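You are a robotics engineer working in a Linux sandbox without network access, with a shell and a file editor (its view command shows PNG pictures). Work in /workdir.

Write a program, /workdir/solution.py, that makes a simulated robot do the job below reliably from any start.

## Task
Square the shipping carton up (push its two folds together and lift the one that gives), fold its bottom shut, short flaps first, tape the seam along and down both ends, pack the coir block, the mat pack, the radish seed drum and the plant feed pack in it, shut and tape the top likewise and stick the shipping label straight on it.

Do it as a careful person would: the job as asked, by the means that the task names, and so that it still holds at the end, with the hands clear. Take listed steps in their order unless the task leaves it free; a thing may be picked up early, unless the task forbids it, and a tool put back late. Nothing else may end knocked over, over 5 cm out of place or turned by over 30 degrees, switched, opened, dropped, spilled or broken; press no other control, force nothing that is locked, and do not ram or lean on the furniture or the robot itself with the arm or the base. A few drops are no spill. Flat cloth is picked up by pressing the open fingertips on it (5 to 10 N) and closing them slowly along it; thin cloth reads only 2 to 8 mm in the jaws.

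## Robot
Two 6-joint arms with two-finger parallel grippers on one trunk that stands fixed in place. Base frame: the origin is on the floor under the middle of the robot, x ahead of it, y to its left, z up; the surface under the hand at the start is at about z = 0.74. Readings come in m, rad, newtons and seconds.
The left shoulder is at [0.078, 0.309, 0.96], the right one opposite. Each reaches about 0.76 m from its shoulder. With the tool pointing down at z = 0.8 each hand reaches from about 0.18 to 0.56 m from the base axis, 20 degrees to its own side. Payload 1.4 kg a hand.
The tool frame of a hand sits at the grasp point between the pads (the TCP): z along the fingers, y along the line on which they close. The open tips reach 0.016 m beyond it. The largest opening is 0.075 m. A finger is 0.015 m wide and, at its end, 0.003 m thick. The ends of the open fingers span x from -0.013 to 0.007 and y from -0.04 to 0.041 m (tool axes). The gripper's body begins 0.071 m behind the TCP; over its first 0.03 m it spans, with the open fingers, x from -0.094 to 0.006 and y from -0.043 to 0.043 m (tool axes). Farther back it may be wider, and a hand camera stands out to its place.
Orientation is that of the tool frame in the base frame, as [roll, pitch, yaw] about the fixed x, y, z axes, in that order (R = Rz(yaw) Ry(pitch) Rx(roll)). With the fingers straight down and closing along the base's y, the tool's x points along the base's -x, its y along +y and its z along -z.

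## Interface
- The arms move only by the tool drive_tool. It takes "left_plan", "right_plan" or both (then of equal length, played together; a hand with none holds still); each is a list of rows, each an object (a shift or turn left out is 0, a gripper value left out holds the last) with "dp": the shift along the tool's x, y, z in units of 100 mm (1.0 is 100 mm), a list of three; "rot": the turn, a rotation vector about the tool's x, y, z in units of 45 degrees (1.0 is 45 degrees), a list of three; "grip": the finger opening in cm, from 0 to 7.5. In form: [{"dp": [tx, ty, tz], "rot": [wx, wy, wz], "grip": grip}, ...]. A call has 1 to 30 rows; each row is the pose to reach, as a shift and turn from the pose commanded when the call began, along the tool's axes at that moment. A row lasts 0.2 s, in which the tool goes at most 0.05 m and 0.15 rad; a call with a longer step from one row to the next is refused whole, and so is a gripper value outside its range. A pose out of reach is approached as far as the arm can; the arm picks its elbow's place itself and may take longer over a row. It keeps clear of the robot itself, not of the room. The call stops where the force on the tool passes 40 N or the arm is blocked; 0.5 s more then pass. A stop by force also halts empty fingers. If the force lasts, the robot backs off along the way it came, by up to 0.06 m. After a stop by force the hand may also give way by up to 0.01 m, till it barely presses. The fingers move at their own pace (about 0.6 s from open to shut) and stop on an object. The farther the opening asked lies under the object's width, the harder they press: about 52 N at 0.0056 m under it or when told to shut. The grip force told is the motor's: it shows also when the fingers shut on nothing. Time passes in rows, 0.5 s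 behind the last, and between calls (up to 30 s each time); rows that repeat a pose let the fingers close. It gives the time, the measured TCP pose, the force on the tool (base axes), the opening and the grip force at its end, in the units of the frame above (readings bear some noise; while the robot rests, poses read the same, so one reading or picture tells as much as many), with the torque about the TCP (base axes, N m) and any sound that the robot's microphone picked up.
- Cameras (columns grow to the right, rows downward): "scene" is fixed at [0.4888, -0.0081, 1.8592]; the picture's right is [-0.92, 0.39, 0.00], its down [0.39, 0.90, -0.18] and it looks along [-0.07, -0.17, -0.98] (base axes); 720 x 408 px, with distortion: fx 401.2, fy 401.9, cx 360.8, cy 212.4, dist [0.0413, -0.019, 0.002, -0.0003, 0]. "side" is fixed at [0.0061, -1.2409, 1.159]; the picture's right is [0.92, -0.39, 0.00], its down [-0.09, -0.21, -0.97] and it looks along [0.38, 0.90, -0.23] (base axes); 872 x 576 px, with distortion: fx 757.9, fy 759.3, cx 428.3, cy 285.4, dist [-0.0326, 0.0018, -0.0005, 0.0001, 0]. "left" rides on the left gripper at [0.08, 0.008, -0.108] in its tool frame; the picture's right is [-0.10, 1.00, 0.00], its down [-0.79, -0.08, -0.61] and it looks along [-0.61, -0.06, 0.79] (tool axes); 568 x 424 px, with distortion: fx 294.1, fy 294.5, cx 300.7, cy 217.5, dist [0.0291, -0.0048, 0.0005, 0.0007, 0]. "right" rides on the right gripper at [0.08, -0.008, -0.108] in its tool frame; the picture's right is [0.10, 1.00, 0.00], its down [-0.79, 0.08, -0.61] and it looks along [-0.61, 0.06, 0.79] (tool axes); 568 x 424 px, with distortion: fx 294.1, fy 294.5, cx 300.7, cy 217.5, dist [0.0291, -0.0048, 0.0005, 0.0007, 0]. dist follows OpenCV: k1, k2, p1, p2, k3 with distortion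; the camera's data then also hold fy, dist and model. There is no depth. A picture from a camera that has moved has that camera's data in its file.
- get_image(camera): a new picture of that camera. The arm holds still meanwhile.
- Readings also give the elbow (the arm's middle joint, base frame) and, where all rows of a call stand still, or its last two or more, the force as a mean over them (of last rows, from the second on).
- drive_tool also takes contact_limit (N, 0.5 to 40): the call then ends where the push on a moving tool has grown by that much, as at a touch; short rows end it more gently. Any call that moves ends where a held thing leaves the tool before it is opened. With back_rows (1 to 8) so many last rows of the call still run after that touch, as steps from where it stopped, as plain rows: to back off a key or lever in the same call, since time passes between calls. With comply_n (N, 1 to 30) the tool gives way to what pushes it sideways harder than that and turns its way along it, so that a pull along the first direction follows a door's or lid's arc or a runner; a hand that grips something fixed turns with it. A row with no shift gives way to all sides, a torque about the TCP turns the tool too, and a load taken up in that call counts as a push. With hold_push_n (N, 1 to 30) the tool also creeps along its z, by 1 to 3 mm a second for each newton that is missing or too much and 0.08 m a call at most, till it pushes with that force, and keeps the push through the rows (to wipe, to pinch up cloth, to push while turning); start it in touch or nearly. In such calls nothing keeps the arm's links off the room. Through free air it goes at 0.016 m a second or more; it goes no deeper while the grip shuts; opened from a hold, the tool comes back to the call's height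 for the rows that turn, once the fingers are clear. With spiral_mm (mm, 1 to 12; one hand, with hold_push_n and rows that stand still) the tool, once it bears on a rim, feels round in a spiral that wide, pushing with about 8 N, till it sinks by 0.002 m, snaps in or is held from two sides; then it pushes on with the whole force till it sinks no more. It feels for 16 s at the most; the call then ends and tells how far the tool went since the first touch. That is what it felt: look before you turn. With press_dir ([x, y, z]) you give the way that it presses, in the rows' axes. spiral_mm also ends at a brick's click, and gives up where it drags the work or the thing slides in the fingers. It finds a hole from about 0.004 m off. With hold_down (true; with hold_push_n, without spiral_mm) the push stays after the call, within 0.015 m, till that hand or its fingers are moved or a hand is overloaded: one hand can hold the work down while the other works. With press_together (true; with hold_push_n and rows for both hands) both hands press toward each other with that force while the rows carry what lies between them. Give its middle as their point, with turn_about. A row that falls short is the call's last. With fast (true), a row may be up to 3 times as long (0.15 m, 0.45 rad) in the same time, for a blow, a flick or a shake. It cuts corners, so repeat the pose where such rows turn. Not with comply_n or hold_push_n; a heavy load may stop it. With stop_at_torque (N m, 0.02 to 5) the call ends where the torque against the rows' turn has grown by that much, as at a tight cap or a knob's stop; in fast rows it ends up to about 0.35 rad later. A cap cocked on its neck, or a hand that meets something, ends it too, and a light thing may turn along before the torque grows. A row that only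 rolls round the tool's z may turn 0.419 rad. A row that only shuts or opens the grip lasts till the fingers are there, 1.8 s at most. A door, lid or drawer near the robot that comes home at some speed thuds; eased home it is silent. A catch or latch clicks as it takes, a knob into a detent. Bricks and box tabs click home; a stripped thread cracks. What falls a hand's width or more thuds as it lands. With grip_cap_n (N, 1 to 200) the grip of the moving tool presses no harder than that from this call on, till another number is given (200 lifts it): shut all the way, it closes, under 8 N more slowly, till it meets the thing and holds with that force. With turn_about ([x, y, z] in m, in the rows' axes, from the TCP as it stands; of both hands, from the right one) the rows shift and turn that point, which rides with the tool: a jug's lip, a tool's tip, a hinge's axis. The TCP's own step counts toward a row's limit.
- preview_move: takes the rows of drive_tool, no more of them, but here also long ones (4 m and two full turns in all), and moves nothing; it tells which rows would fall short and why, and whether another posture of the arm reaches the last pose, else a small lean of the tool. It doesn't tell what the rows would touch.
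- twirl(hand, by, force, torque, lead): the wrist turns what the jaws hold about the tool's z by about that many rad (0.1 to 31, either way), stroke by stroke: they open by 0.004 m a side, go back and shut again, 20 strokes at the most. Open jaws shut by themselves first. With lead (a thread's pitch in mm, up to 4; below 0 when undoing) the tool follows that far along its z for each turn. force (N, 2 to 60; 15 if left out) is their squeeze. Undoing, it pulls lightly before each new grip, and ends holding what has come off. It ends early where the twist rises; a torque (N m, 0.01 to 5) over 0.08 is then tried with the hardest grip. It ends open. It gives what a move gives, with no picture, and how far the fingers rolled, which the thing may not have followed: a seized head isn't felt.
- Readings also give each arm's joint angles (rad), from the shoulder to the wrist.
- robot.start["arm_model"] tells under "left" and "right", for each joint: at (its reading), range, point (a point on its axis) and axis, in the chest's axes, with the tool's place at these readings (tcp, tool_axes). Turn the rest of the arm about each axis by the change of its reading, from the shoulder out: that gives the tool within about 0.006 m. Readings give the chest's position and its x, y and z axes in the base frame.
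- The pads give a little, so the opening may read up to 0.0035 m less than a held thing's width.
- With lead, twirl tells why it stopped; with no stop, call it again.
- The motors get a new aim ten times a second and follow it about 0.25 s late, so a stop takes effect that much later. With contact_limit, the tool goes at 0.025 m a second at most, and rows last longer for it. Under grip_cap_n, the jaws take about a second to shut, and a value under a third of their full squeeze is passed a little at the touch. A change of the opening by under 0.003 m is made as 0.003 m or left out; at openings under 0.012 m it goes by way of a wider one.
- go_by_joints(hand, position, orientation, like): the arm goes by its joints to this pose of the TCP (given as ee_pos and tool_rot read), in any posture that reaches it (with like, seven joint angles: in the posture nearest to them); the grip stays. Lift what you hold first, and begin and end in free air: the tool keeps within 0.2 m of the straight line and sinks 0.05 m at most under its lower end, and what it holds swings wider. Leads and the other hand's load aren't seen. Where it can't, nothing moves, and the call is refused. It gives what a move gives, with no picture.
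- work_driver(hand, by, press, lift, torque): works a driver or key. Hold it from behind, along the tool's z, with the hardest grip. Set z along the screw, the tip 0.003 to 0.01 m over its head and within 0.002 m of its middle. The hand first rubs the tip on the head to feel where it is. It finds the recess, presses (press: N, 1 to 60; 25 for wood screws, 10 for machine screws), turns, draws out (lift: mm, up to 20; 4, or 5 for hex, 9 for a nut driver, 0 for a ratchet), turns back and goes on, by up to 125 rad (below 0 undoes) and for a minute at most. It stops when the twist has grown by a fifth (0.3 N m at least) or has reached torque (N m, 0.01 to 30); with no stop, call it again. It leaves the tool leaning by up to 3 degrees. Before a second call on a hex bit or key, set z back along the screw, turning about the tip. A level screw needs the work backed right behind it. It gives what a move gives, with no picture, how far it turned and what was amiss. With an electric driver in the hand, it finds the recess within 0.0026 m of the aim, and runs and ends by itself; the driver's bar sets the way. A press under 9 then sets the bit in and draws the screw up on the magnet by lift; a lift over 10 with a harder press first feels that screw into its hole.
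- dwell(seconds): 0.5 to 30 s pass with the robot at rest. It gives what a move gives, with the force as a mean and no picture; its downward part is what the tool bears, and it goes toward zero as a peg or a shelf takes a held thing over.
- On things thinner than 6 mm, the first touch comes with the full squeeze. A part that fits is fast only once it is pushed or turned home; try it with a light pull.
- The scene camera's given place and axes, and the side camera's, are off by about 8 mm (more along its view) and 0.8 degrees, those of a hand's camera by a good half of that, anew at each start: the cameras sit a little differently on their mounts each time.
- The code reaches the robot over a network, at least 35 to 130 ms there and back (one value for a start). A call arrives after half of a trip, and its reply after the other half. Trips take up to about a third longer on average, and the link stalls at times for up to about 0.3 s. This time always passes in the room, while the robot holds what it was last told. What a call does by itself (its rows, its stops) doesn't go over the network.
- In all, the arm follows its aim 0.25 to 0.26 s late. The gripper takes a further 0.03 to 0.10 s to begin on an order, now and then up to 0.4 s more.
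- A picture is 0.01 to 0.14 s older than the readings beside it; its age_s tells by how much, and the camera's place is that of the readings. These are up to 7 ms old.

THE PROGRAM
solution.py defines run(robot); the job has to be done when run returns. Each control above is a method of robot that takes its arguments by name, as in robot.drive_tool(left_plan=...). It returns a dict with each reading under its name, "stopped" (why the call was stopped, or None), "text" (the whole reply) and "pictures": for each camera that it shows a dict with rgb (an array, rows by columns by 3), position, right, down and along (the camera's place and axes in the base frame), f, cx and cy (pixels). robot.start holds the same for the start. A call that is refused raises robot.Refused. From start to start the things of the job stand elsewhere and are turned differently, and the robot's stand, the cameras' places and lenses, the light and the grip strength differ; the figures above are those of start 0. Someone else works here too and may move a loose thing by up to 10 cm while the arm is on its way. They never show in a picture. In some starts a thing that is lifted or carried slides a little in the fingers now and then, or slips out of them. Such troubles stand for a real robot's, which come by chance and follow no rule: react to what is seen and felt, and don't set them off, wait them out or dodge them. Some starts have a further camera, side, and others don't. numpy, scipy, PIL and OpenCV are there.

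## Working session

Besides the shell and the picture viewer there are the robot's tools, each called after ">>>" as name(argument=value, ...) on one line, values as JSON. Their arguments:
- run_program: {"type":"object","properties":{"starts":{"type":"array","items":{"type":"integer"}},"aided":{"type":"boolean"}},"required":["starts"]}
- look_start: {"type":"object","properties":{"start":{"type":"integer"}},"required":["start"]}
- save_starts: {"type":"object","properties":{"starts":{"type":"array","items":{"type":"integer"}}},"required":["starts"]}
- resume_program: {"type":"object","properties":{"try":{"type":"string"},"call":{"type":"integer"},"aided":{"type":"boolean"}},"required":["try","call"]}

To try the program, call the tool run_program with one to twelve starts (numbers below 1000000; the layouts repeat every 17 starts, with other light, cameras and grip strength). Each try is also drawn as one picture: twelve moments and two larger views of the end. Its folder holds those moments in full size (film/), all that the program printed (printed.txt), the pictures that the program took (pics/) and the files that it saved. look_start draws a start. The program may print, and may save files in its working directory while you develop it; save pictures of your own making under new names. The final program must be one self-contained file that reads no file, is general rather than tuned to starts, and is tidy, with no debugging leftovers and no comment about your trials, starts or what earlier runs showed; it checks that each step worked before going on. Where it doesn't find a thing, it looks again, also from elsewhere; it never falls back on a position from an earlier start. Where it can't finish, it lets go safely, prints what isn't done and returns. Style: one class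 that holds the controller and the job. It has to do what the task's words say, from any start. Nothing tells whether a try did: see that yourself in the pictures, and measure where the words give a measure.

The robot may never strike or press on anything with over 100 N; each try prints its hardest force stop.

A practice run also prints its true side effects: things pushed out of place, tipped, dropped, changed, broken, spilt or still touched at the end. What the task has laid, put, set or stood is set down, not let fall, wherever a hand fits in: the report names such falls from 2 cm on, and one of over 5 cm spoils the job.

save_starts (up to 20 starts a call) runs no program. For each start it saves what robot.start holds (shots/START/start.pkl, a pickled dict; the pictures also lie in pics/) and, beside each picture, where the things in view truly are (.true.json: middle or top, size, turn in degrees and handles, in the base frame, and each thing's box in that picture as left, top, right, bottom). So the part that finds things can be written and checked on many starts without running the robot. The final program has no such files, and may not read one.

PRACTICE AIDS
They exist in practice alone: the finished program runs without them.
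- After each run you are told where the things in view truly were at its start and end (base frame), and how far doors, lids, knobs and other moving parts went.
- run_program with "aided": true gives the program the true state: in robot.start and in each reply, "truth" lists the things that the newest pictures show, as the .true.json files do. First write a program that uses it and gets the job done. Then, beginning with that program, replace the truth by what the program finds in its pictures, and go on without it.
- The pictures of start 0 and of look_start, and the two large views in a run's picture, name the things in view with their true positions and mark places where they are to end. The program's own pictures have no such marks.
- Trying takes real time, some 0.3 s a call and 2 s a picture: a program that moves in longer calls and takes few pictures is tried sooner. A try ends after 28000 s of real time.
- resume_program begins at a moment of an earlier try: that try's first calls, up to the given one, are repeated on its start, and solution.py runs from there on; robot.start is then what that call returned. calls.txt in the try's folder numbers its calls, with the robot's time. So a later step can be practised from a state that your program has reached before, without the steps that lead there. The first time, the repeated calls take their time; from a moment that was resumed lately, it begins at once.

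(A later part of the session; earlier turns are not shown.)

View /workdir/v/a.png

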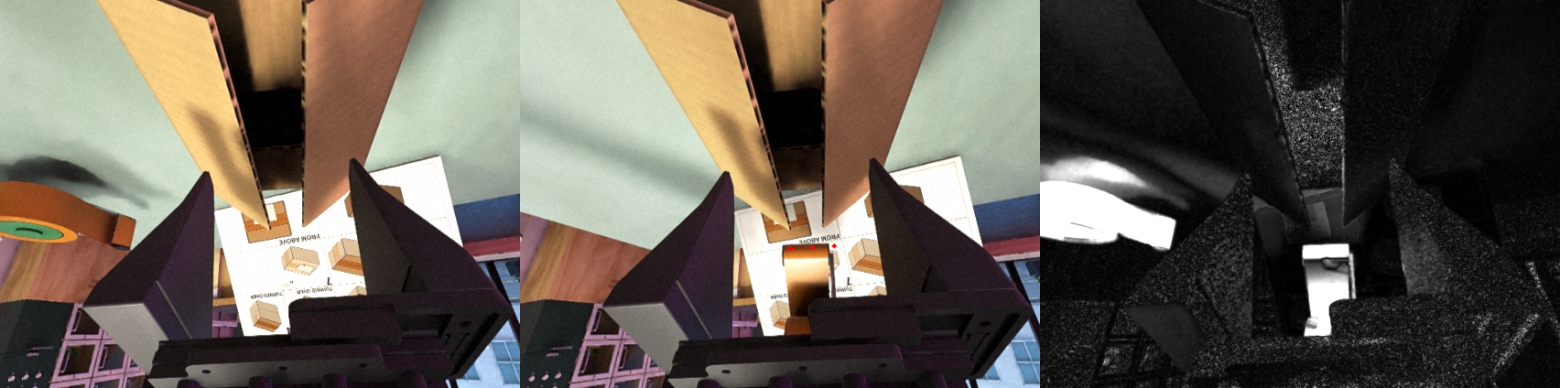

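```bash
cd /workdir && cat > a.py <<'E'
from off import *
ims=[]
import re
def pair(r):
    L=open(f'runs/{r}/log.txt').read().split('\n'); out=[]
    for i,l in enumerate(L):
        if 'check roller' in l:
            n=int([x for x in L[:i] if re.match(r' \d+ ',x)][-1].split()[0]); V=views(r,'left'); k=[j for j,f in enumerate(V) if int(f.split('view')[1][:4])>n][0]; out.append((V[k-1],V[k]))
    return out
for a,b in pair('063_start5')+pair('065_start5'):
  s0,e=load(a); s,v=load(b)
  lid=s.lid()
  change = np.subtract(*(tints(cv2.GaussianBlur(view.rgb, (3, 3), 0.8)) for view in (v, e)))
  y, z = np.mgrid[-60:61, 25:-45:-1] / 1000
  pixels = project(e, lid.p + (s.roller() + np.dstack([0 * y, y, z])) @ lid.R.T)
  new = sample((np.minimum(norm(change * np.float32((0.4, 1, 1))), 0.6) - 0.35) * e.open, pixels)
  m=np.dstack([(new.T+.35)/.6*255]*3).astype(np.uint8)
  ims+=[dots(masked(changed(v,open=e.open)),pixels[::20,::23]),m]
mont(ims,2,520)
E
python3 a.py
```

```text
(no output)
```

View /workdir/v/a.png

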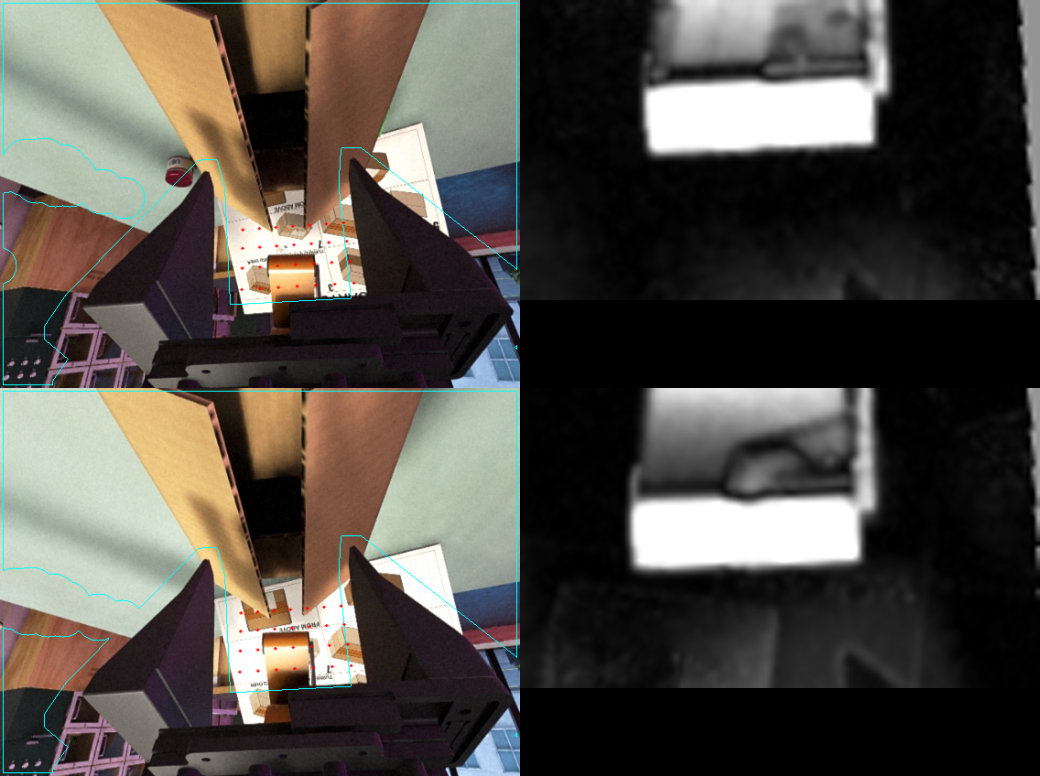

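```bash
cd /workdir && python3 - <<'E'
from ed import *
sub('''        y, z = np.mgrid[-60:61, 25:-45:-1] / 1000
''','''        y, z = np.mgrid[-60:61, -50:26] / 1000
''')
sub('''        new = sample((np.minimum(norm(change * np.float32((0.4, 1, 1))), 0.6) - 0.35) * empty.open, pixels)
        score = cv2.blur(np.cumsum(new, 1), (1, 51))
        self.roller_error = vec(0, y.flat[score.argmax()] - 0.002, z.flat[score.argmax()] + ROLLER_RADIUS)
''','''        roller = np.pad(np.ones((51, 10)), ((8, 8), (9, 0)))
        new = sample(np.minimum(norm(change * np.float32((0.8, 2, 2))), 1) * empty.open, pixels)
        score = cv2.filter2D(new, -1, roller / roller.sum() - (1 - roller) / (1 - roller).sum())
        self.roller_error = vec(0, y.flat[score.argmax()], z.flat[score.argmax()] + ROLLER_RADIUS)
''')
sub("if score.max() < 1.5 or norm","if score.max() < 0.3 or norm")
E
cat > a.py <<'E'
from off import *
import re
def pair(r):
    L=open(f'runs/{r}/log.txt').read().split('\n'); out=[]
    for i,l in enumerate(L):
        if 'check roller' in l:
            print(l)
            n=int([x for x in L[:i] if re.match(r' \d+ ',x)][-1].split()[0]); V=views(r,'left'); k=[j for j,f in enumerate(V) if int(f.split('view')[1][:4])>n][0]; out.append((V[k-1],V[k]))
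    return out
for a,b in pair('063_start5')+pair('065_start5'):
  s0,e=load(a); s,v=load(b); V=[e,v]
  s.look=lambda c:V.pop(0); s.travel=s.settle=lambda *a,**k:0
  s.sight_roller()
E
python3 a.py; ./rs 065 610; ./mk - st.py new.py
```

```text
   check roller [0.0, -0.005, 0.003] 2.1135166
   check roller [0.0, -0.007, -0.003] 0.96426135
   check roller [0.0, -0.005, 0.003] 0.8789117
   check roller [0.0, -0.008, -0.004] 0.8494166
/workdir/runs/065_start5 call 610
```

>>> resume_program(try="065_start5", call=610, aided=true)

```text
start 5: the program ran to its end; ended at 1300 s after 121 calls; force stops 0; side effects: none; picture: runs/066_start5/film.png
truly, at the start (base frame, m): shipping carton middle [0.406, 0.003, 0.746], turned -92.0 degrees; coir block middle [0.597, 0.152, 0.76], turned 82.0 degrees; shipping carton inside top [0.361, 0.005, 0.822], turned -92.0 degrees; mat pack middle [0.628, 0.032, 0.758], turned -19.0 degrees; radish seed drum middle [0.606, -0.323, 0.766], turned 131.0 degrees; plant feed pack middle [0.614, -0.239, 0.765], turned -28.0 degrees; shipping label middle [0.417, 0.313, 0.819], turned -92.0 degrees; green tape gun middle [0.447, -0.461, 0.773], turned 2.0 degrees; shipping carton left bottom flap middle [0.322, 0.037, 0.752], turned to 0.0 degrees (shut 90.0, open 0.0); shipping carton front bottom flap middle [0.317, 0.007, 0.746], turned to 0.0 degrees (shut 90.0, open 0.0); shipping carton left wall middle [0.407, 0.033, 0.752], turned to 2.0 degrees (shut 90.0, open 0.0); label feeder middle [0.443, 0.312, 0.781], turned -92.0 degrees; shipping carton left top flap middle [0.492, 0.03, 0.752], turned to 0.0 degrees (shut 90.0, open 0.0); shipping carton back bottom flap middle [0.311, -0.143, 0.755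], turned to 0.0 degrees (shut 90.0, open 0.0); shipping carton front top flap middle [0.494, 0.0, 0.746], turned to 0.0 degrees (shut 90.0, open 0.0); shipping carton back wall middle [0.4, -0.147, 0.755], turned to 178.0 degrees (shut 90.0, open 0.0)
truly, at the end (base frame, m): shipping carton middle [0.399, -0.106, 0.796], turned 158.0 degrees; shipping label middle [0.417, 0.311, 0.819], turned -91.0 degrees; label feeder middle [0.442, 0.311, 0.781], turned -91.0 degrees
truly, parts that move: shipping carton left bottom flap turns from 90 (shut) to 0 (open) degrees: 0 at the start, 0 to 89.9 on the way, 89.7 at the end; shipping carton front bottom flap turns from 90 (shut) to 0 (open) degrees: 0 at the start, 0 to 90.2 on the way, 90 at the end; shipping carton left wall turns from 90 (shut) to 0 (open) degrees: 2 at the start, 2 to 89.9 on the way, 89.8 at the end; shipping carton left top flap turns from 90 (shut) to 0 (open) degrees: 0 at the start, -0.4 to 134.1 on the way, 90 at the end; shipping carton back bottom flap turns from 90 (shut) to 0 (open) degrees: 0 at the start, 0 to 90.2 on the way, 90 at the end; shipping carton front top flap turns from 90 (shut) to 0 (open) degrees: 0 at the start, -1.1 to 90.3 on the way, 90.2 at the end; shipping carton back wall turns from 90 (shut) to 0 (open) degrees: 178 at the start, 90.1 to 178 on the way, 90.2 at the end; shipping carton right top flap turns from 90 (shut) to 0 (open) degrees: 1.1 at the start, -7.4 to 134.5 on the way, 90 at the end
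```

```bash
cd /workdir && ./S; grep -A40 ">> sticking" runs/066_start5/log.txt | cut -c1-160
```

```text
>> taping the top
   confirm None
   confirm 0.94/178 at 427,-33,794 y157 w89 90,90,90,90 82,79,51,52 err 0,1,-2 max 3
   check roller [0.0, -0.014, 0.002] 0.8429082
   check tape True 38
   carton 0.91/442 at 427,-32,797 y157 w89 90,90,90,90 90,90,90,90 err -1,3,1 max 4
   =680
>> putting the tape gun back
   confirm None
   carton 0.91/443 at 427,-32,797 y157 w90 90,90,90,90 90,90,90,90 err -1,3,1 max 4
   =701
>> sticking the label on
   carton 0.90/440 at 427,-33,796 y157 w89 90,90,90,90 90,90,90,90 err -1,1,0 max 3
   =729
DONE
real 328 cpu 10 clock 1299.6
>> sticking the label on
 702 1224s R 117,-576,1033 e1,0,3 r1 F2,-3,4 g0
 703 1228s L 333,320,824 e-7,-2,-5 r2 F0,1,5 g40
 704 1230s L 343,324,809 e-28,3,-21 r6 F-14,-2,3 g40
 705 1231s L 396,320,852 e26,-1,23 r6 F1,0,-3 g40
 706 1232s L 391,321,863 e17,1,17 r4 F0,-1,-6 g12
 707 1233s L 391,322,862 e17,2,16 r4 F1,-1,-5 g0
 708 1238s L 423,318,956 e1,0,1 r1 F1,-1,-5 g0
 709 1240s L 435,-13,984 e-2,-1,-4 r0 F-6,8,-4 g0
 710 1242s L 438,-10,990 e2,2,3 r0 F-1,1,-5 g0
 711 1247s L 392,7,878 e0,1,-1 r1 F1,0,4 g0
 712 1252s R 456,-30,892 e-4,0,-2 r1 F-12,-7,-3 g36
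 713 1254s R 455,-31,862 e-5,-1,-1 r1 F2,1,14 g36
 714 1255s L 393,6,878 e0,0,-1 r0 F1,1,3 g15
 715 1258s L 355,21,880 e-1,0,0 r0 F4,-6,0 g15
 716 1264s L 152,546,1016 e-1,0,2 r1 F1,0,-5 g15
 717 1265s R 456,-31,872 e-4,-1,-6 r1 F-1,-1,-4 g36
 718 1269s R 473,-29,880 e-2,1,1 r1 F-11,-9,-2 g36
 720 1279s R 384,5,871 e0,-2,-3 r1 F0,0,-4 g36
 721 1281s R 384,6,901 e1,-2,-2 r1 F0,-1,-5 g36
 722 1284s R 357,-183,960 e-1,0,0 r1 F8,0,1 g0
 723 1288s L 351,101,957 e0,-3,-2 r2 F-7,3,-2 g0
   carton 0.90/440 at 427,-33,796 y157 w89 90,90,90,90 90,90,90,90 err -1,1,0 max 3
   spot gun 0.44/0.0 NO err -26,24,-2 -4
   spot gun 0.87/1.0 err -4,6,-2 5
== 729 sticking the label on
 730 1296s L 152,545,1015 e-1,-1,1 r2 F2,4,2 g0
 731 1300s R 116,-574,1033 e0,1,3 r0 F3,-4,5 g0
DONE
real 328 cpu 10 clock 1299.6
```

View /workdir/runs/066_start5/film.png

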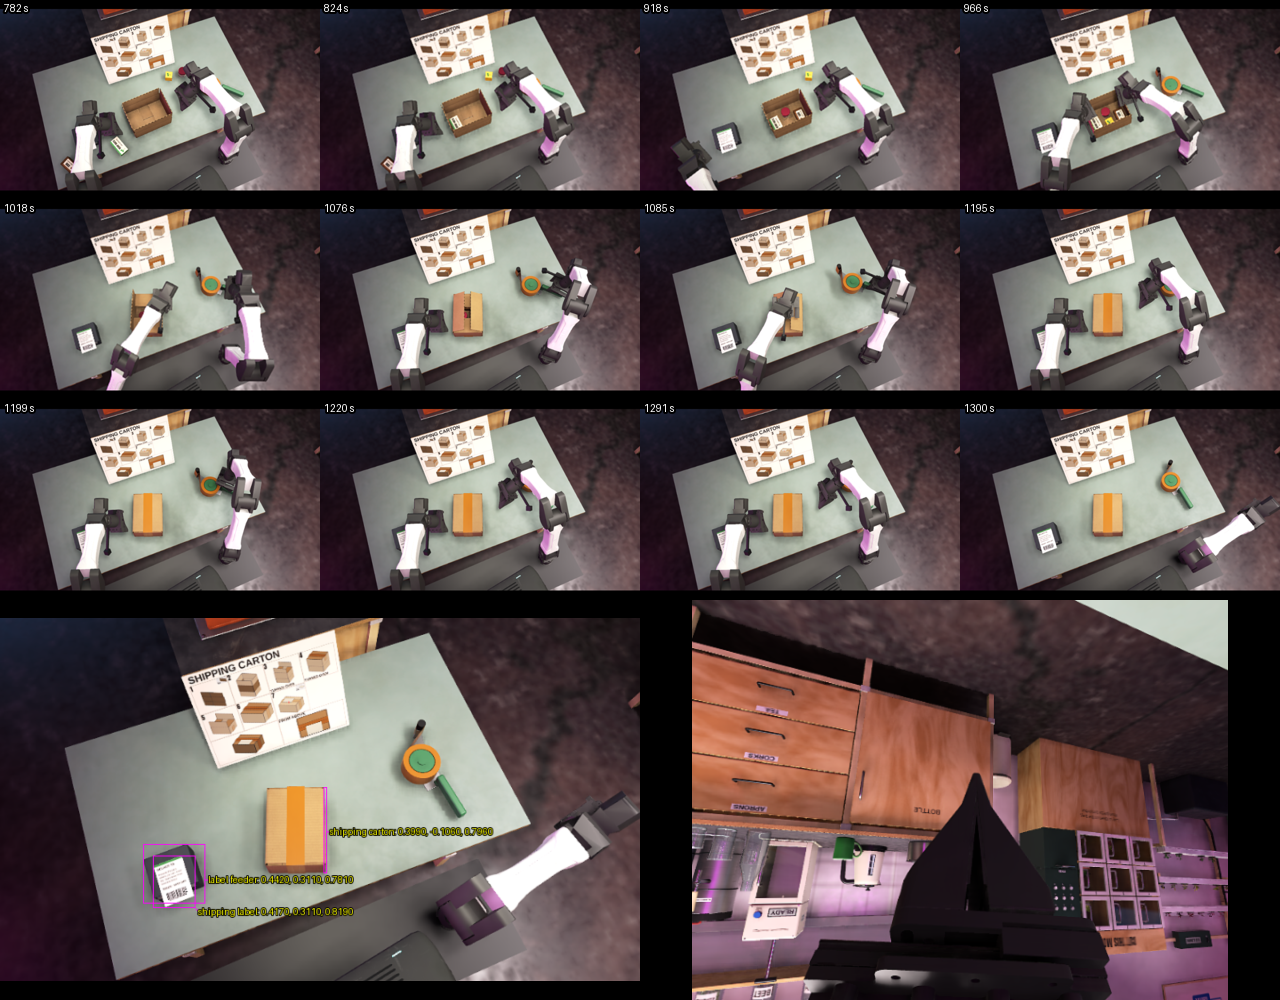

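```bash
cd /workdir && cat >> off.py <<'E'
def mark(r,n):
    _,name,st,T=pickle.loads(zlib.decompress(open(glob.glob(f'runs/{r}*/mark_{n}.pk')[0],'rb').read())); s=Packer.__new__(Packer); vars(s).update(st); s.T=T; return s
E
cat > a.py <<'E'
from off import *
s=mark('066',701); lid=s.lid(); place=lid.at(0,.02,CARD/2); print(s.things['feeder'].p,heading(s.things['feeder'].R[:,0]),s.table_z,s.arms['left'].error)
pl=cheapest(lambda h:s.label_plan(h,place),SIDE); print(pl.hand,pl.cost)
f=pl.take[0]
for w in [Way(f.p-.03*X,f.R)]+pl.take+pl.put:
    q,room=true_inverse(w.p,w.R,pl.hand,s.arms[pl.hand].error); b=s.balls(pl.hand,q,.04)
    print(w.p,w.R[:,2],w.R[:,0],q,round(room,2),s.clearance(pl.hand,b,('feeder','carton'),('arm',)).round(3))
E
python3 a.py
```

```text
[0.446 0.315 0.742] -2.416361627840767 0.7421121632707939 [ 0.014 -0.003 -0.004  0.114  0.019 -0.004  0.027  0.005 -0.007  0.014 -0.003 -0.005  0.041]
left 1.7150566532784395
[0.34  0.32  0.829] [ 0.573 -0.024 -0.819] [0.042 0.999 0.   ] [ 0.139 -0.319  2.918 -0.171  1.606 -1.464] 0.14 0.049
[0.37  0.32  0.829] [ 0.573 -0.024 -0.819] [0.042 0.999 0.   ] [ 0.114 -0.162  2.819 -0.23   1.592 -1.485] 0.24 0.033
[0.374 0.32  0.846] [ 0.573 -0.024 -0.819] [0.042 0.999 0.   ] [ 0.11  -0.222  2.769 -0.12   1.59  -1.487] 0.28 0.042
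[0.381 0.32  0.867] [ 0.573 -0.024 -0.819] [0.042 0.999 0.   ] [ 0.106 -0.27   2.695  0.001  1.588 -1.491] 0.36 0.057
[0.398 0.319 0.894] [ 0.573 -0.024 -0.819] [0.042 0.999 0.   ] [ 0.098 -0.269  2.57   0.125  1.583 -1.498] 0.48 0.08
[0.422 0.318 0.914] [ 0.573 -0.024 -0.819] [0.042 0.999 0.   ] [ 0.089 -0.205  2.434  0.197  1.578 -1.505] 0.55 0.1
[0.422 0.318 0.954] [ 0.573 -0.024 -0.819] [0.042 0.999 0.   ] [ 0.087 -0.261  2.308  0.379  1.577 -1.507] 0.55 0.14
[0.389 0.008 0.863] [ 0.53  -0.22  -0.819] [0.383 0.924 0.   ] [ 0.973  0.347  2.037  0.117  1.872 -1.053] 1.0 0.018
[0.393 0.006 0.879] [ 0.53  -0.22  -0.819] [0.383 0.924 0.   ] [ 0.966  0.325  1.993  0.182  1.869 -1.059] 1.0 0.035
[0.399 0.004 0.9  ] [ 0.53  -0.22  -0.819] [0.383 0.924 0.   ] [ 0.956  0.307  1.924  0.265  1.864 -1.068] 0.99 0.056
[ 0.414 -0.003  0.927] [ 0.53  -0.22  -0.819] [0.383 0.924 0.   ] [ 0.931  0.319  1.795  0.375  1.851 -1.09 ] 0.96 0.083
[ 0.437 -0.012  0.948] [ 0.53  -0.22  -0.819] [0.383 0.924 0.   ] [ 0.899  0.375  1.636  0.47   1.834 -1.119] 0.94 0.103
[ 0.437 -0.012  0.988] [ 0.53  -0.22  -0.819] [0.383 0.924 0.   ] [ 0.898  0.355  1.504  0.623  1.833 -1.12 ] 0.8 0.143
```

```bash
cd /workdir && python3 - <<'E'
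from ed import *
sub('''        self.travel(**{hand: Way(first.p - 0.03 * feeder.R[:, 0], first.R, 0.04)})
        self.move(0.04, **{hand: first})
        self.settle(hand)
        self.move(0.04, **{hand: plan.take[1]._replace(grip=0.012)})
''','''        self.travel(**{hand: Way(first.p + feeder.R @ vec(-0.015, 0, 0.035), first.R, 0.065)})
        self.confirm("feeder", hand)
        self.move(0.04, **{hand: first})
        self.settle(hand)
        self.set_grip(hand, 0.04)
        self.move(0.04, **{hand: plan.take[1]._replace(grip=0.012)})
''')
sub('''        self.lift_off(other)
        self.labelled = True
''','''        self.lift_off(other)

    def find_label(self, views):
        """The label, if it lies on the lid."""
        lid = self.lid()
        found = search(views, [("white", rim(*LABEL - 0.006, 0)), ("-white", rim(*LABEL + 0.01, 0))], lid.p[2] + CARD / 2,
                       lambda p: norm(p - lid.p) < 0.08)
        log('   check label', found.score, found.score and ((found.p - lid.p) @ lid.R).round(3), found.score and wrap(heading(found.R[:, 0]) - lid.yaw, 180))
        return found if found.score > 0.5 else None
''')
sub('''                self.spot_best(name, views[-1:], views, reach=0.16, leeway=0.025)
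''','''                self.spot_best(name, views[-1:], views, reach=0.16, leeway=0.025)
        if len(self.taped) == 2:
            self.label = self.find_label(views)
''')
sub("if not self.labelled:","if not self.label:")
sub("self.work = self.gun_home = self.missed = None","self.work = self.gun_home = self.missed = self.label = None")
sub("self.taped, self.labelled, self.tries, self.seed = set(), False, Counter(), 0","self.taped, self.tries, self.seed = set(), Counter(), 0")
E
echo "NEW={'label':None}" > new.py; ./rs 066 701; ./mk - st.py new.py
```

```text
/workdir/runs/066_start5 call 701
```

>>> resume_program(try="066_start5", call=701, aided=true)

```text
start 5: the program ran to its end; ended at 1304 s after 34 calls; force stops 0; side effects: none; picture: runs/067_start5/film.png
truly, at the start (base frame, m): shipping carton middle [0.406, 0.003, 0.746], turned -92.0 degrees; coir block middle [0.597, 0.152, 0.76], turned 82.0 degrees; shipping carton inside top [0.361, 0.005, 0.822], turned -92.0 degrees; mat pack middle [0.628, 0.032, 0.758], turned -19.0 degrees; radish seed drum middle [0.606, -0.323, 0.766], turned 131.0 degrees; plant feed pack middle [0.614, -0.239, 0.765], turned -28.0 degrees; shipping label middle [0.417, 0.313, 0.819], turned -92.0 degrees; green tape gun middle [0.447, -0.461, 0.773], turned 2.0 degrees; shipping carton left bottom flap middle [0.322, 0.037, 0.752], turned to 0.0 degrees (shut 90.0, open 0.0); shipping carton front bottom flap middle [0.317, 0.007, 0.746], turned to 0.0 degrees (shut 90.0, open 0.0); shipping carton left wall middle [0.407, 0.033, 0.752], turned to 2.0 degrees (shut 90.0, open 0.0); label feeder middle [0.443, 0.312, 0.781], turned -92.0 degrees; shipping carton left top flap middle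 [0.492, 0.03, 0.752], turned to 0.0 degrees (shut 90.0, open 0.0); shipping carton back bottom flap middle [0.311, -0.143, 0.755], turned to 0.0 degrees (shut 90.0, open 0.0); shipping carton front top flap middle [0.494, 0.0, 0.746], turned to 0.0 degrees (shut 90.0, open 0.0); shipping carton back wall middle [0.4, -0.147, 0.755], turned to 178.0 degrees (shut 90.0, open 0.0)
truly, at the end (base frame, m): shipping carton middle [0.399, -0.106, 0.796], turned 159.0 degrees; shipping label middle [0.431, -0.011, 0.849], turned -111.0 degrees; label feeder middle [0.442, 0.312, 0.781], turned -92.0 degrees
truly, parts that move: shipping carton left bottom flap turns from 90 (shut) to 0 (open) degrees: 0 at the start, 0 to 89.8 on the way, 89.7 at the end; shipping carton front bottom flap turns from 90 (shut) to 0 (open) degrees: 0 at the start, 0 to 90.1 on the way, 90 at the end; shipping carton left wall turns from 90 (shut) to 0 (open) degrees: 2 at the start, 2 to 89.8 on the way, 89.8 at the end; shipping carton left top flap turns from 90 (shut) to 0 (open) degrees: 0 at the start, 0 to 90.1 on the way, 90 at the end; shipping carton back bottom flap turns from 90 (shut) to 0 (open) degrees: 0 at the start, 0 to 90.1 on the way, 90 at the end; shipping carton front top flap turns from 90 (shut) to 0 (open) degrees: 0 at the start, 0 to 90.3 on the way, 90.2 at the end; shipping carton back wall turns from 90 (shut) to 0 (open) degrees: 178 at the start, 90.2 to 178 on the way, 90.2 at the end; shipping carton right top flap turns from 90 (shut) to 0 (open) degrees: 87.2 at the start, 87.2 to 90.2 on the way, 90 at the end
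```

```bash
cd /workdir && ./S; sed -n 1,16p runs/067_start5/log.txt | cut -c1-150; cat > a.py <<'E'
from off import *
V=views('067*')[-3:]
mont([load(f)[1].rgb for f in V[:2]],2,568)
E
python3 a.py
```

```text
>> sticking the label on
   confirm None
   carton 0.90/442 at 426,-33,796 y158 w90 90,90,90,90 90,90,90,90 err -1,2,0 max 4
   check label 0.8947206 [-0.01, 0.023, 0.002] 2.104
   =733
DONE
real 121 cpu 3 clock 1303.7
>> sticking the label on
 702 1226s R 117,-576,1033 e1,-1,3 r0 F3,-3,4 g0
 703 1230s L 353,321,864 e-2,0,0 r1 F5,-2,1 g65
   confirm None
   spot feed 0.94/1.0 err 5,2,-2 -1
 707 1234s L 366,321,825 e-4,1,-4 r1 F-1,-2,4 g65
 708 1234s L 373,322,831 e2,2,2 r1 F6,0,-1 g65
 709 1236s L 372,322,831 e2,2,2 r1 F6,-2,-2 g40
 710 1237s L 375,321,847 e0,1,1 r1 F0,-1,-6 g12
 711 1238s L 379,321,855 e5,1,9 r2 F-2,-2,-2 g0
 712 1243s L 421,319,954 e-1,1,0 r0 F2,-2,-4 g0
 713 1245s L 435,-13,986 e-2,-1,-1 r0 F-5,8,-4 g0
 714 1246s L 438,-9,987 e2,3,0 r1 F-6,8,-4 g0
 715 1252s L 393,7,878 e0,1,-1 r1 F1,1,3 g0
 716 1257s R 456,-27,893 e-5,3,0 r1 F-11,-7,-3 g35
 717 1259s R 454,-29,863 e-6,2,-1 r1 F4,2,17 g35
```

View /workdir/v/a.png

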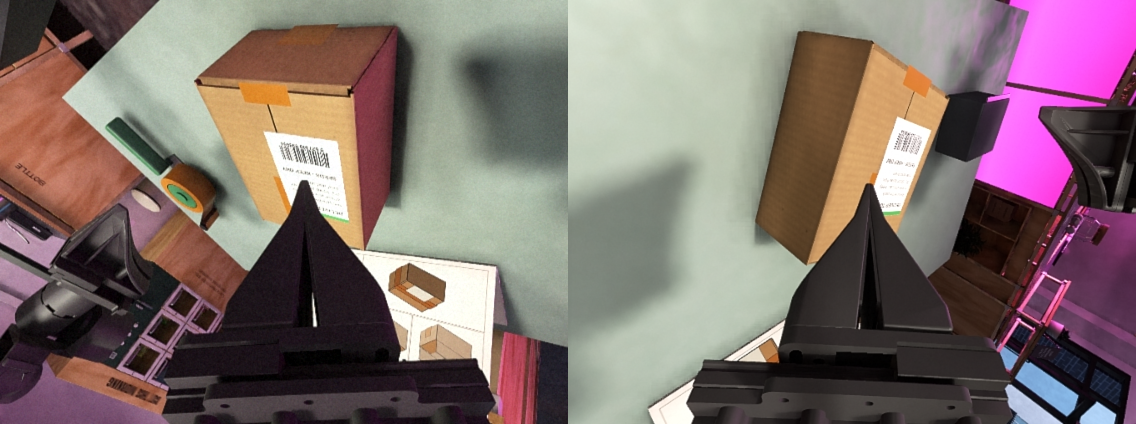

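```bash
cd /workdir && cat > a.py <<'E'
from off import *
V=views('066*')[-3:-1]+views('066*','scene')[-1:]+views('067*','scene')[:1]
I=[load(f)[1].rgb for f in V]
mont(I[:2]+[i[100:330,220:530] for i in I[2:]],4,400)
E
python3 a.py; diff <(cut -d' ' -f1-4 runs/066_start5/calls.txt | head -701) <(cut -d' ' -f1-4 runs/067_start5/calls.txt | head -701) | head -5
```

```text
630,701c630,701
< 630 1100.7 s drive_tool
< 631 1103.5 s drive_tool
< 632 1104.8 s drive_tool
< 633 1106.7 s drive_tool
```

View /workdir/v/a.png

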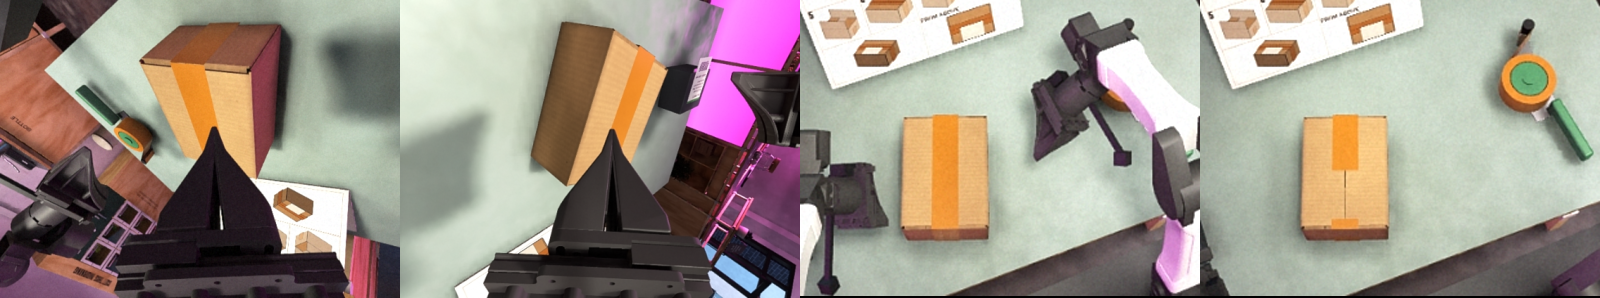

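```bash
cd /workdir && paste <(cut -d' ' -f1-2 runs/066_start5/calls.txt | sed -n 626,701p) <(cut -d' ' -f2 runs/067_start5/calls.txt | sed -n 626,701p) | awk '{printf "%s:%.1f ", $1, $3-$2}'; echo; sed -n '/check roller/,/check tape/p' runs/066_start5/log.txt | grep -v "  box" | cut -c1-150
```

```text
626:0.0 627:0.0 628:0.0 629:0.0 630:0.5 631:0.5 632:0.4 633:0.3 634:0.4 635:0.3 636:0.3 637:0.3 638:0.5 639:0.5 640:0.5 641:0.5 642:0.5 643:0.5 644:0.5 645:0.5 646:0.5 647:0.5 648:0.8 649:0.8 650:0.6 651:0.5 652:0.5 653:0.5 654:0.5 655:0.5 656:0.5 657:0.5 658:0.5 659:0.6 660:0.5 661:0.5 662:0.5 663:0.7 664:0.7 665:0.8 666:0.8 667:0.8 668:0.8 669:0.8 670:0.8 671:1.2 672:1.0 673:1.0 674:1.0 675:1.0 676:1.0 677:1.0 678:1.0 679:1.0 680:1.1 681:1.0 682:1.0 683:1.0 684:1.0 685:0.9 686:0.9 687:0.9 688:0.9 689:0.9 690:0.9 691:0.9 692:0.9 693:0.9 694:0.9 695:0.9 696:0.9 697:0.9 698:1.0 699:0.9 700:0.9 701:0.9 
   check roller [0.0, -0.014, 0.002] 0.8429082
 630 1101s L 385,-14,854 e-9,5,-6 r3 F2,-3,26 g34
 631 1104s R 609,-94,994 e0,0,6 r1 F1,1,-1 g22 [-6,0,7 t90 c88,15,7]
 632 1105s R 602,-89,992 e2,1,-1 r1 F6,0,-7 g22 [-5,2,9 t90 c88,18,10]
   hover [-0.011, -0.003, 0.001]
 633 1107s R 587,-86,993 e7,-4,0 r2 F14,-1,-4 g22 [-6,4,10 t90 c88,20,10]
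   landed [0.12, 0.001, -0.049]
 634 1108s R 589,-84,997 e-2,2,4 r1 F-6,-3,-5 g22 [-7,4,10 t90 c86,20,10]
   landed [0.118, 0.002, -0.044]
 635 1109s R 589,-85,1008 e-2,2,-2 r1 F4,0,-10 g22 [-6,4,10 t90 c88,21,10]
   roll -0.156 -0.156 [0.12, 0.0, -0.032] [-0.0, -0.0, 0.1] [0.004, -0.014, 0.002]
 636 1110s R 587,-85,1022 e-1,0,-1 r1 F4,-2,-9 g22 [-6,4,10 t90 c87,22,10]
   roll -0.142 -0.142 [0.12, 0.0, -0.019] [-0.0, -0.0, 0.2] [0.005, -0.014, 0.002]
 637 1112s R 587,-84,1025 e0,0,-3 r1 F6,-2,-9 g22 [-7,5,10 t90 c87,22,10]
   roll -0.138 -0.138 [0.12, 0.0, -0.016] [-0.0, -0.1, 0.4] [0.005, -0.014, 0.002]
 638 1114s R 585,-82,1048 e-1,2,-8 r1 F8,0,-4 g22 [-6,4,10 t90 c87,19,10]
   hover [-0.002, -0.001, 0.0]
 639 1116s R 577,-80,1046 e5,-2,6 r2 F10,-1,-1 g22 [-7,4,10 t91 c88,20,10]
   landed [0.115, 0.004, 0.004]
 640 1118s R 561,-72,1062 e0,2,-2 r1 F12,1,-2 g22 [-7,3,10 t90 c87,18,10]
   hover [0.003, -0.002, -0.008]
 641 1119s R 561,-72,1048 e0,2,6 r1 F2,-1,3 g22 [-7,2,10 t91 c86,18,10]
   landed [0.09, 0.004, 0.008]
 642 1120s R 561,-72,1048 e0,2,0 r1 F-1,-1,-3 g22 [-7,2,10 t90 c87,18,10]
   landed [0.091, 0.003, 0.014]
 643 1122s R 537,-63,1048 e0,1,-1 r1 F11,0,2 g22 [-8,3,10 t90 c86,19,10]
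   roll -0.066 -0.066 [0.064, -0.0, 0.014] [0.1, 0.0, 0.0] [0.005, -0.014, 0.008]
 644 1123s R 523,-58,1047 e-2,1,-1 r1 F9,0,2 g22 [-8,3,10 t90 c86,19,11]
   roll -0.053 -0.053 [0.049, -0.001, 0.014] [0.2, 0.1, 0.0] [0.005, -0.014, 0.009]
 645 1124s R 513,-53,1047 e0,0,0 r0 F9,1,2 g22 [-9,3,11 t90 c85,19,10]
   roll -0.04 -0.04 [0.039, 0.001, 0.014] [0.3, 0.0, 0.0] [0.005, -0.014, 0.009]
 646 1127s L 394,-19,878 e0,0,-2 r1 F1,0,-4 g34
 647 1132s L 452,28,886 e0,1,0 r0 F-11,2,0 g70
 648 1134s L 450,28,856 e-2,2,-4 r1 F-1,2,18 g70
 649 1136s R 475,-38,1049 e-2,1,-1 r1 F9,1,2 g22 [-9,3,11 t90 c85,19,10]
   roll -0.012 -0.012 [0.006, -0.001, 0.014] [0.2, 0.1, 0.0] [0.005, -0.014, 0.009]
 650 1138s R 417,-13,1053 e-2,1,0 r1 F6,1,2 g22 [-10,3,11 t90 c84,19,11]
   roll 0.016 0.016 [-0.022, 0.0, 0.014] [0.4, 0.0, 0.0] [0.005, -0.014, 0.01]
 651 1141s R 359,11,1051 e-2,2,0 r1 F5,3,1 g22 [-10,4,12 t90 c84,19,12]
   roll 0.044 0.044 [-0.049, 0.001, 0.014] [0.6, -0.0, 0.0] [0.005, -0.014, 0.01]
 652 1143s R 308,31,1045 e-2,0,1 r1 F5,4,1 g22 [-10,5,12 t90 c84,20,12]
   roll 0.068 0.068 [-0.073, -0.0, 0.014] [0.7, 0.0, 0.0] [0.005, -0.014, 0.01]
 653 1144s R 282,42,1039 e-1,0,1 r1 F5,5,1 g22 [-9,4,12 t90 c84,20,12]
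   roll 0.082 0.082 [-0.084, -0.001, 0.014] [0.9, 0.0, 0.0] [0.005, -0.014, 0.01]
 654 1146s R 256,53,1033 e-5,1,0 r1 F4,3,2 g22 [-10,4,13 t90 c84,21,13]
   roll 0.093 0.093 [-0.101, -0.0, 0.014] [1.1, 0.1, 0.0] [0.005, -0.014, 0.011]
 655 1148s R 210,74,1017 e0,1,2 r0 F1,1,0 g22 [-9,4,13 t90 c85,22,13]
   hover [0.007, -0.002, -0.008]
 656 1150s R 221,69,994 e-4,2,-6 r2 F-5,1,0 g22 [-11,2,13 t89 c83,19,12]
   landed [-0.111, 0.0, -0.008]
 657 1152s R 202,78,987 e1,1,2 r0 F2,0,2 g22 [-9,4,13 t90 c84,21,12]
   hover [0.009, -0.001, -0.002]
 658 1154s R 219,70,994 e-1,2,9 r2 F-2,8,-6 g22 [-11,2,13 t91 c83,18,12]
   landed [-0.11, 0.006, -0.006]
 659 1155s R 219,69,995 e2,-1,10 r2 F-2,2,-3 g22 [-11,2,13 t91 c82,18,11]
   landed [-0.117, 0.004, -0.005]
 660 1156s R 219,70,971 e2,0,-1 r1 F-4,2,2 g22 [-12,2,12 t89 c82,18,12]
   roll 0.154 0.154 [-0.12, -0.002, -0.028] [-0.0, 0.1, -0.1] [-0.007, -0.014, 0.011]
 661 1158s R 220,68,956 e-1,0,-2 r1 F-7,3,2 g22 [-12,2,13 t89 c82,18,12]
   roll 0.168 0.168 [-0.12, -0.002, -0.043] [0.0, 0.1, 0.0] [-0.009, -0.014, 0.011]
 662 1159s R 221,69,952 e-1,1,-1 r1 F-7,3,2 g22 [-12,2,13 t90 c82,18,12]
    ! heard : snap, rip
   roll 0.173 0.173 [-0.12, 0.001, -0.048] [0.0, 0.1, 0.0] [-0.008, -0.014, 0.011]
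 663 1160s R 238,60,967 e-3,0,2 r1 F-6,0,-9 g22 [-11,1,13 t90 c83,17,11]
    ! heard : snap
 664 1164s R 214,69,1067 e0,-2,3 r1 F-1,0,-11 g22 [-7,2,14 t91 c87,18,12]
 665 1166s L 453,26,890 e1,0,0 r2 F0,-1,-4 g70
   check tape True 38
```

```bash
cd /workdir && cat > j1.py <<'E'
FS=[5,4,4,3,3,2,2,1,1,2,2,3,3,4,4,5,5,5]
def roll_tape(self, at, until):
    if at < -0.1: return Packer.roll_tape(self, at, until)
    extra = ZERO
    for _ in range(14):
        target = min(at + 0.013, until); f = FS.pop(0); self.heard=''
        point, ahead, inward, lean = tape_track(target)
        self.move(0.05, right=self.gun_at(point, lean, ahead + f * inward + extra))
        miss = self.roller_miss(target, 0.001)
        at = target
        extra = np.clip(extra + vec(35, 70, 70) * miss, -4, 4)
        log('   check', f, target, self.roller(), self.heard, self.reading['right_ft_force'][2])
        if at > until - 0.003: break
    if until > 0:
        self.lift_off('right', .08); self.look('scene'); self.pic('side'); raise SystemError
Dev.roll_tape = roll_tape
E
./rs 065 610; ./mk - st.py new.py j1.py
```

```text
/workdir/runs/065_start5 call 610
```

>>> resume_program(try="065_start5", call=610, aided=true)

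```text
start 5: the program ran to its end; ended at 1066 s after 3 calls; force stops 0; side effects: plant feed pack was let fall 2 cm into its place; picture: runs/068_start5/film.png
truly, at the start (base frame, m): shipping carton middle [0.406, 0.003, 0.746], turned -92.0 degrees; coir block middle [0.597, 0.152, 0.76], turned 82.0 degrees; shipping carton inside top [0.361, 0.005, 0.822], turned -92.0 degrees; mat pack middle [0.628, 0.032, 0.758], turned -19.0 degrees; radish seed drum middle [0.606, -0.323, 0.766], turned 131.0 degrees; plant feed pack middle [0.614, -0.239, 0.765], turned -28.0 degrees; shipping label middle [0.417, 0.313, 0.819], turned -92.0 degrees; green tape gun middle [0.447, -0.461, 0.773], turned 2.0 degrees; shipping carton left bottom flap middle [0.322, 0.037, 0.752], turned to 0.0 degrees (shut 90.0, open 0.0); shipping carton front bottom flap middle [0.317, 0.007, 0.746], turned to 0.0 degrees (shut 90.0, open 0.0); shipping carton left wall middle [0.407, 0.033, 0.752], turned to 2.0 degrees (shut 90.0, open 0.0); label feeder middle [0.443, 0.312, 0.781], turned -92.0 degrees; shipping carton left top flap middle [0.492, 0.03, 0.752], turned to 0.0 degrees (shut 90.0, open 0.0); shipping carton back bottom flap middle [0.311, -0.143, 0.755], turned to 0.0 degrees (shut 90.0, open 0.0); shipping carton front top flap middle [0.494, 0.0, 0.746], turned to 0.0 degrees (shut 90.0, open 0.0); shipping carton back wall middle [0.4, -0.147, 0.755], turned to 178.0 degrees (shut 90.0, open 0.0)
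truly, at the end (base frame, m): shipping carton middle [0.399, -0.106, 0.796], turned 158.0 degrees; coir block middle [0.48, -0.078, 0.767], turned 68.0 degrees; shipping carton inside top [0.427, -0.035, 0.752], turned 158.0 degrees; radish seed drum middle [0.438, -0.007, 0.77], turned 89.0 degrees; shipping label middle [0.417, 0.313, 0.819], turned -92.0 degrees; shipping carton front top flap middle [0.41, -0.078, 0.87], turned to 52.7 degrees (shut 90.0, open 0.0); shipping carton right top flap middle [0.363, -0.009, 0.845], turned to 87.2 degrees (shut 90.0, open 0.0); shipping carton back top flap middle [0.444, 0.008, 0.87], turned to 52.9 degrees (shut 90.0, open 0.0); shipping carton right wall middle [0.328, 0.005, 0.796], turned to 89.8 degrees (shut 90.0, open 0.0); shipping carton back wall middle [0.455, 0.037, 0.796], turned to 90.2 degrees (shut 90.0, open 0.0); shipping carton left top flap middle [0.491, -0.06, 0.845], turned to 87.2 degrees (shut 90.0, open 0.0); shipping carton front bottom flap middle [0.413, -0.071, 0.746], turned to 90.1 degrees (shut 90.0, open 0.0); shipping carton back bottom flap middle [0.441, 0.001, 0.746], turned to 90.1 degrees (shut 90.0, open 0.0); shipping carton left bottom flap middle [0.491, -0.06, 0.749], turned to 89.8 degrees (shut 90.0, open 0.0); label feeder middle [0.443, 0.312, 0.781], turned -92.0 degrees; green tape gun middle [0.438, -0.467, 0.773], turned 42.0 degrees
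truly, parts that move: shipping carton left bottom flap turns from 90 (shut) to 0 (open) degrees: 0 at the start, 0 to 89.8 on the way, 89.8 at the end; shipping carton front bottom flap turns from 90 (shut) to 0 (open) degrees: 0 at the start, 0 to 90.1 on the way, 90.1 at the end; shipping carton left wall turns from 90 (shut) to 0 (open) degrees: 2 at the start, 2 to 2 on the way, 2 at the end; shipping carton left top flap turns from 90 (shut) to 0 (open) degrees: 0 at the start, 0 to 87.2 on the way, 87.2 at the end; shipping carton back bottom flap turns from 90 (shut) to 0 (open) degrees: 0 at the start, 0 to 90.1 on the way, 90.1 at the end; shipping carton front top flap turns from 90 (shut) to 0 (open) degrees: 0 at the start, 0 to 52.7 on the way, 52.7 at the end; shipping carton back wall turns from 90 (shut) to 0 (open) degrees: 178 at the start, 90.2 to 178 on the way, 90.2 at the end; shipping carton right top flap turns from 90 (shut) to 0 (open) degrees: 87.2 at the start, 87.2 to 87.2 on the way, 87.2 at the end
```

```bash
cd /workdir && tail -3 runs/068_start5/log.txt | cut -c1-250; cat runs/068_start5/printed.txt | tail -3
```

```text
EXC PicklingError("Can't pickle <class '<run_path>.Box'>: import of module '<run_path>' failed") rehearse:2015 rehearse:734 closing_steps:1847 tape_seam:1595 roll_tape:2106 look:2060 keep:2062
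      box b:89,89,90,90 t:87,87,52,52 w89 [0.399, -0.106, 0.796] y158 t90
real 2 cpu 1 clock 1064.6
```

```bash
cd /workdir && sed -i 's/if at < -0.1: return/if at < -0.1 or self.rehearsal: return/' j1.py; ./mk - st.py new.py j1.py
```

```text
(no output)
```

>>> resume_program(try="065_start5", call=610, aided=true)

```text
start 5: the program ran to its end; ended at 1155 s after 55 calls; force stops 0; side effects: order back top is still touched; order gun is still touched; plant feed pack was let fall 2 cm into its place; picture: runs/069_start5/film.png
truly, at the start (base frame, m): shipping carton middle [0.406, 0.003, 0.746], turned -92.0 degrees; coir block middle [0.597, 0.152, 0.76], turned 82.0 degrees; shipping carton inside top [0.361, 0.005, 0.822], turned -92.0 degrees; mat pack middle [0.628, 0.032, 0.758], turned -19.0 degrees; radish seed drum middle [0.606, -0.323, 0.766], turned 131.0 degrees; plant feed pack middle [0.614, -0.239, 0.765], turned -28.0 degrees; shipping label middle [0.417, 0.313, 0.819], turned -92.0 degrees; green tape gun middle [0.447, -0.461, 0.773], turned 2.0 degrees; shipping carton left bottom flap middle [0.322, 0.037, 0.752], turned to 0.0 degrees (shut 90.0, open 0.0); shipping carton front bottom flap middle [0.317, 0.007, 0.746], turned to 0.0 degrees (shut 90.0, open 0.0); shipping carton left wall middle [0.407, 0.033, 0.752], turned to 2.0 degrees (shut 90.0, open 0.0); label feeder middle [0.443, 0.312, 0.781], turned -92.0 degrees; shipping carton left top flap middle [0.492, 0.03, 0.752], turned to 0.0 degrees (shut 90.0, open 0.0); shipping carton back bottom flap middle [0.311, -0.143, 0.755], turned to 0.0 degrees (shut 90.0, open 0.0); shipping carton front top flap middle [0.494, 0.0, 0.746], turned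 to 0.0 degrees (shut 90.0, open 0.0); shipping carton back wall middle [0.4, -0.147, 0.755], turned to 178.0 degrees (shut 90.0, open 0.0)
truly, at the end (base frame, m): shipping carton middle [0.398, -0.106, 0.796], turned 158.0 degrees; coir block middle [0.48, -0.077, 0.767], turned 68.0 degrees; radish seed drum middle [0.438, -0.006, 0.769], turned 89.0 degrees; shipping label middle [0.417, 0.313, 0.819], turned -92.0 degrees; shipping carton back top flap middle [0.441, 0.002, 0.847], turned to 90.3 degrees (shut 90.0, open 0.0); shipping carton back wall middle [0.455, 0.037, 0.796], turned to 90.2 degrees (shut 90.0, open 0.0); green tape gun middle [0.298, 0.022, 1.088], turned -21.0 degrees; shipping carton right top flap middle [0.363, -0.009, 0.843], turned to 90.0 degrees (shut 90.0, open 0.0); shipping carton left top flap middle [0.491, -0.06, 0.843], turned to 90.0 degrees (shut 90.0, open 0.0); shipping carton front top flap middle [0.413, -0.07, 0.847], turned to 90.3 degrees (shut 90.0, open 0.0); shipping carton back bottom flap middle [0.441, 0.002, 0.746], turned to 90.0 degrees (shut 90.0, open 0.0); shipping carton right wall middle [0.328, 0.006, 0.796], turned to 89.8 degrees (shut 90.0, open 0.0); shipping carton left wall middle [0.526, -0.074, 0.796], turned to 89.8 degrees (shut 90.0, open 0.0); shipping carton right bottom flap middle [0.363, -0.009, 0.749], turned to 89.7 degrees (shut 90.0, open 0.0); shipping carton left bottom flap middle [0.491, -0.06, 0.749], turned to 89.7 degrees (shut 90.0, open 0.0); shipping carton front bottom flap middle [0.413, -0.07, 0.746], turned to 90.0 degrees (shut 90.0, open 0.0)
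truly, parts that move: shipping carton left bottom flap turns from 90 (shut) to 0 (open) degrees: 0 at the start, 0 to 89.8 on the way, 89.7 at the end; shipping carton front bottom flap turns from 90 (shut) to 0 (open) degrees: 0 at the start, 0 to 90.1 on the way, 90 at the end; shipping carton left wall turns from 90 (shut) to 0 (open) degrees: 2 at the start, 2 to 89.8 on the way, 89.8 at the end; shipping carton left top flap turns from 90 (shut) to 0 (open) degrees: 0 at the start, 0 to 90.1 on the way, 90 at the end; shipping carton back bottom flap turns from 90 (shut) to 0 (open) degrees: 0 at the start, 0 to 90.1 on the way, 90 at the end; shipping carton front top flap turns from 90 (shut) to 0 (open) degrees: 0 at the start, 0 to 90.3 on the way, 90.3 at the end; shipping carton back wall turns from 90 (shut) to 0 (open) degrees: 178 at the start, 90.2 to 178 on the way, 90.2 at the end; shipping carton right top flap turns from 90 (shut) to 0 (open) degrees: 87.2 at the start, 87.2 to 90.1 on the way, 90 at the end
```

```bash
cd /workdir && ./S | grep check; cat > a.py <<'E'
from off import *
I=load(views('069*','scene')[-1])[1].rgb
mont([I[140:330,240:450],cv2.imread(sorted(glob.glob('runs/069*/pics/*side.png'))[-1])[250:480,250:560,::-1]],2,400)
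E
python3 a.py
```

```text
   check roller [0.0, -0.014, 0.002] 0.84217125
   check 5 -0.08 [0.075, 0.0, 0.014]  2.3
   check 4 -0.067 [0.06, -0.0, 0.014] rip 0.2
   check 4 -0.054 [0.052, 0.0, 0.014] rip 1.0
   check 3 -0.041 [0.037, 0.0, 0.014]  -0.5
   check 3 -0.027 [0.017, 0.002, 0.014]  0.1
   check 2 -0.014 [0.006, -0.001, 0.014]  -1.4
   check 2 -0.001 [-0.005, -0.0, 0.014]  -1.2
   check 1 0.012 [-0.014, 0.002, 0.014]  -2.4
   check 1 0.025 [-0.028, 0.001, 0.014]  -2.7
   check 2 0.038 [-0.039, -0.0, 0.014]  -1.5
   check 2 0.051 [-0.051, -0.001, 0.014]  -0.4
   check 3 0.064 [-0.064, -0.002, 0.014] snap 0.0
   check 3 0.077 [-0.079, -0.002, 0.014]  -0.3
   check 4 0.09 [-0.091, -0.002, 0.014]  0.3
   check 4 0.093 [-0.093, -0.002, 0.014]  1.1
```

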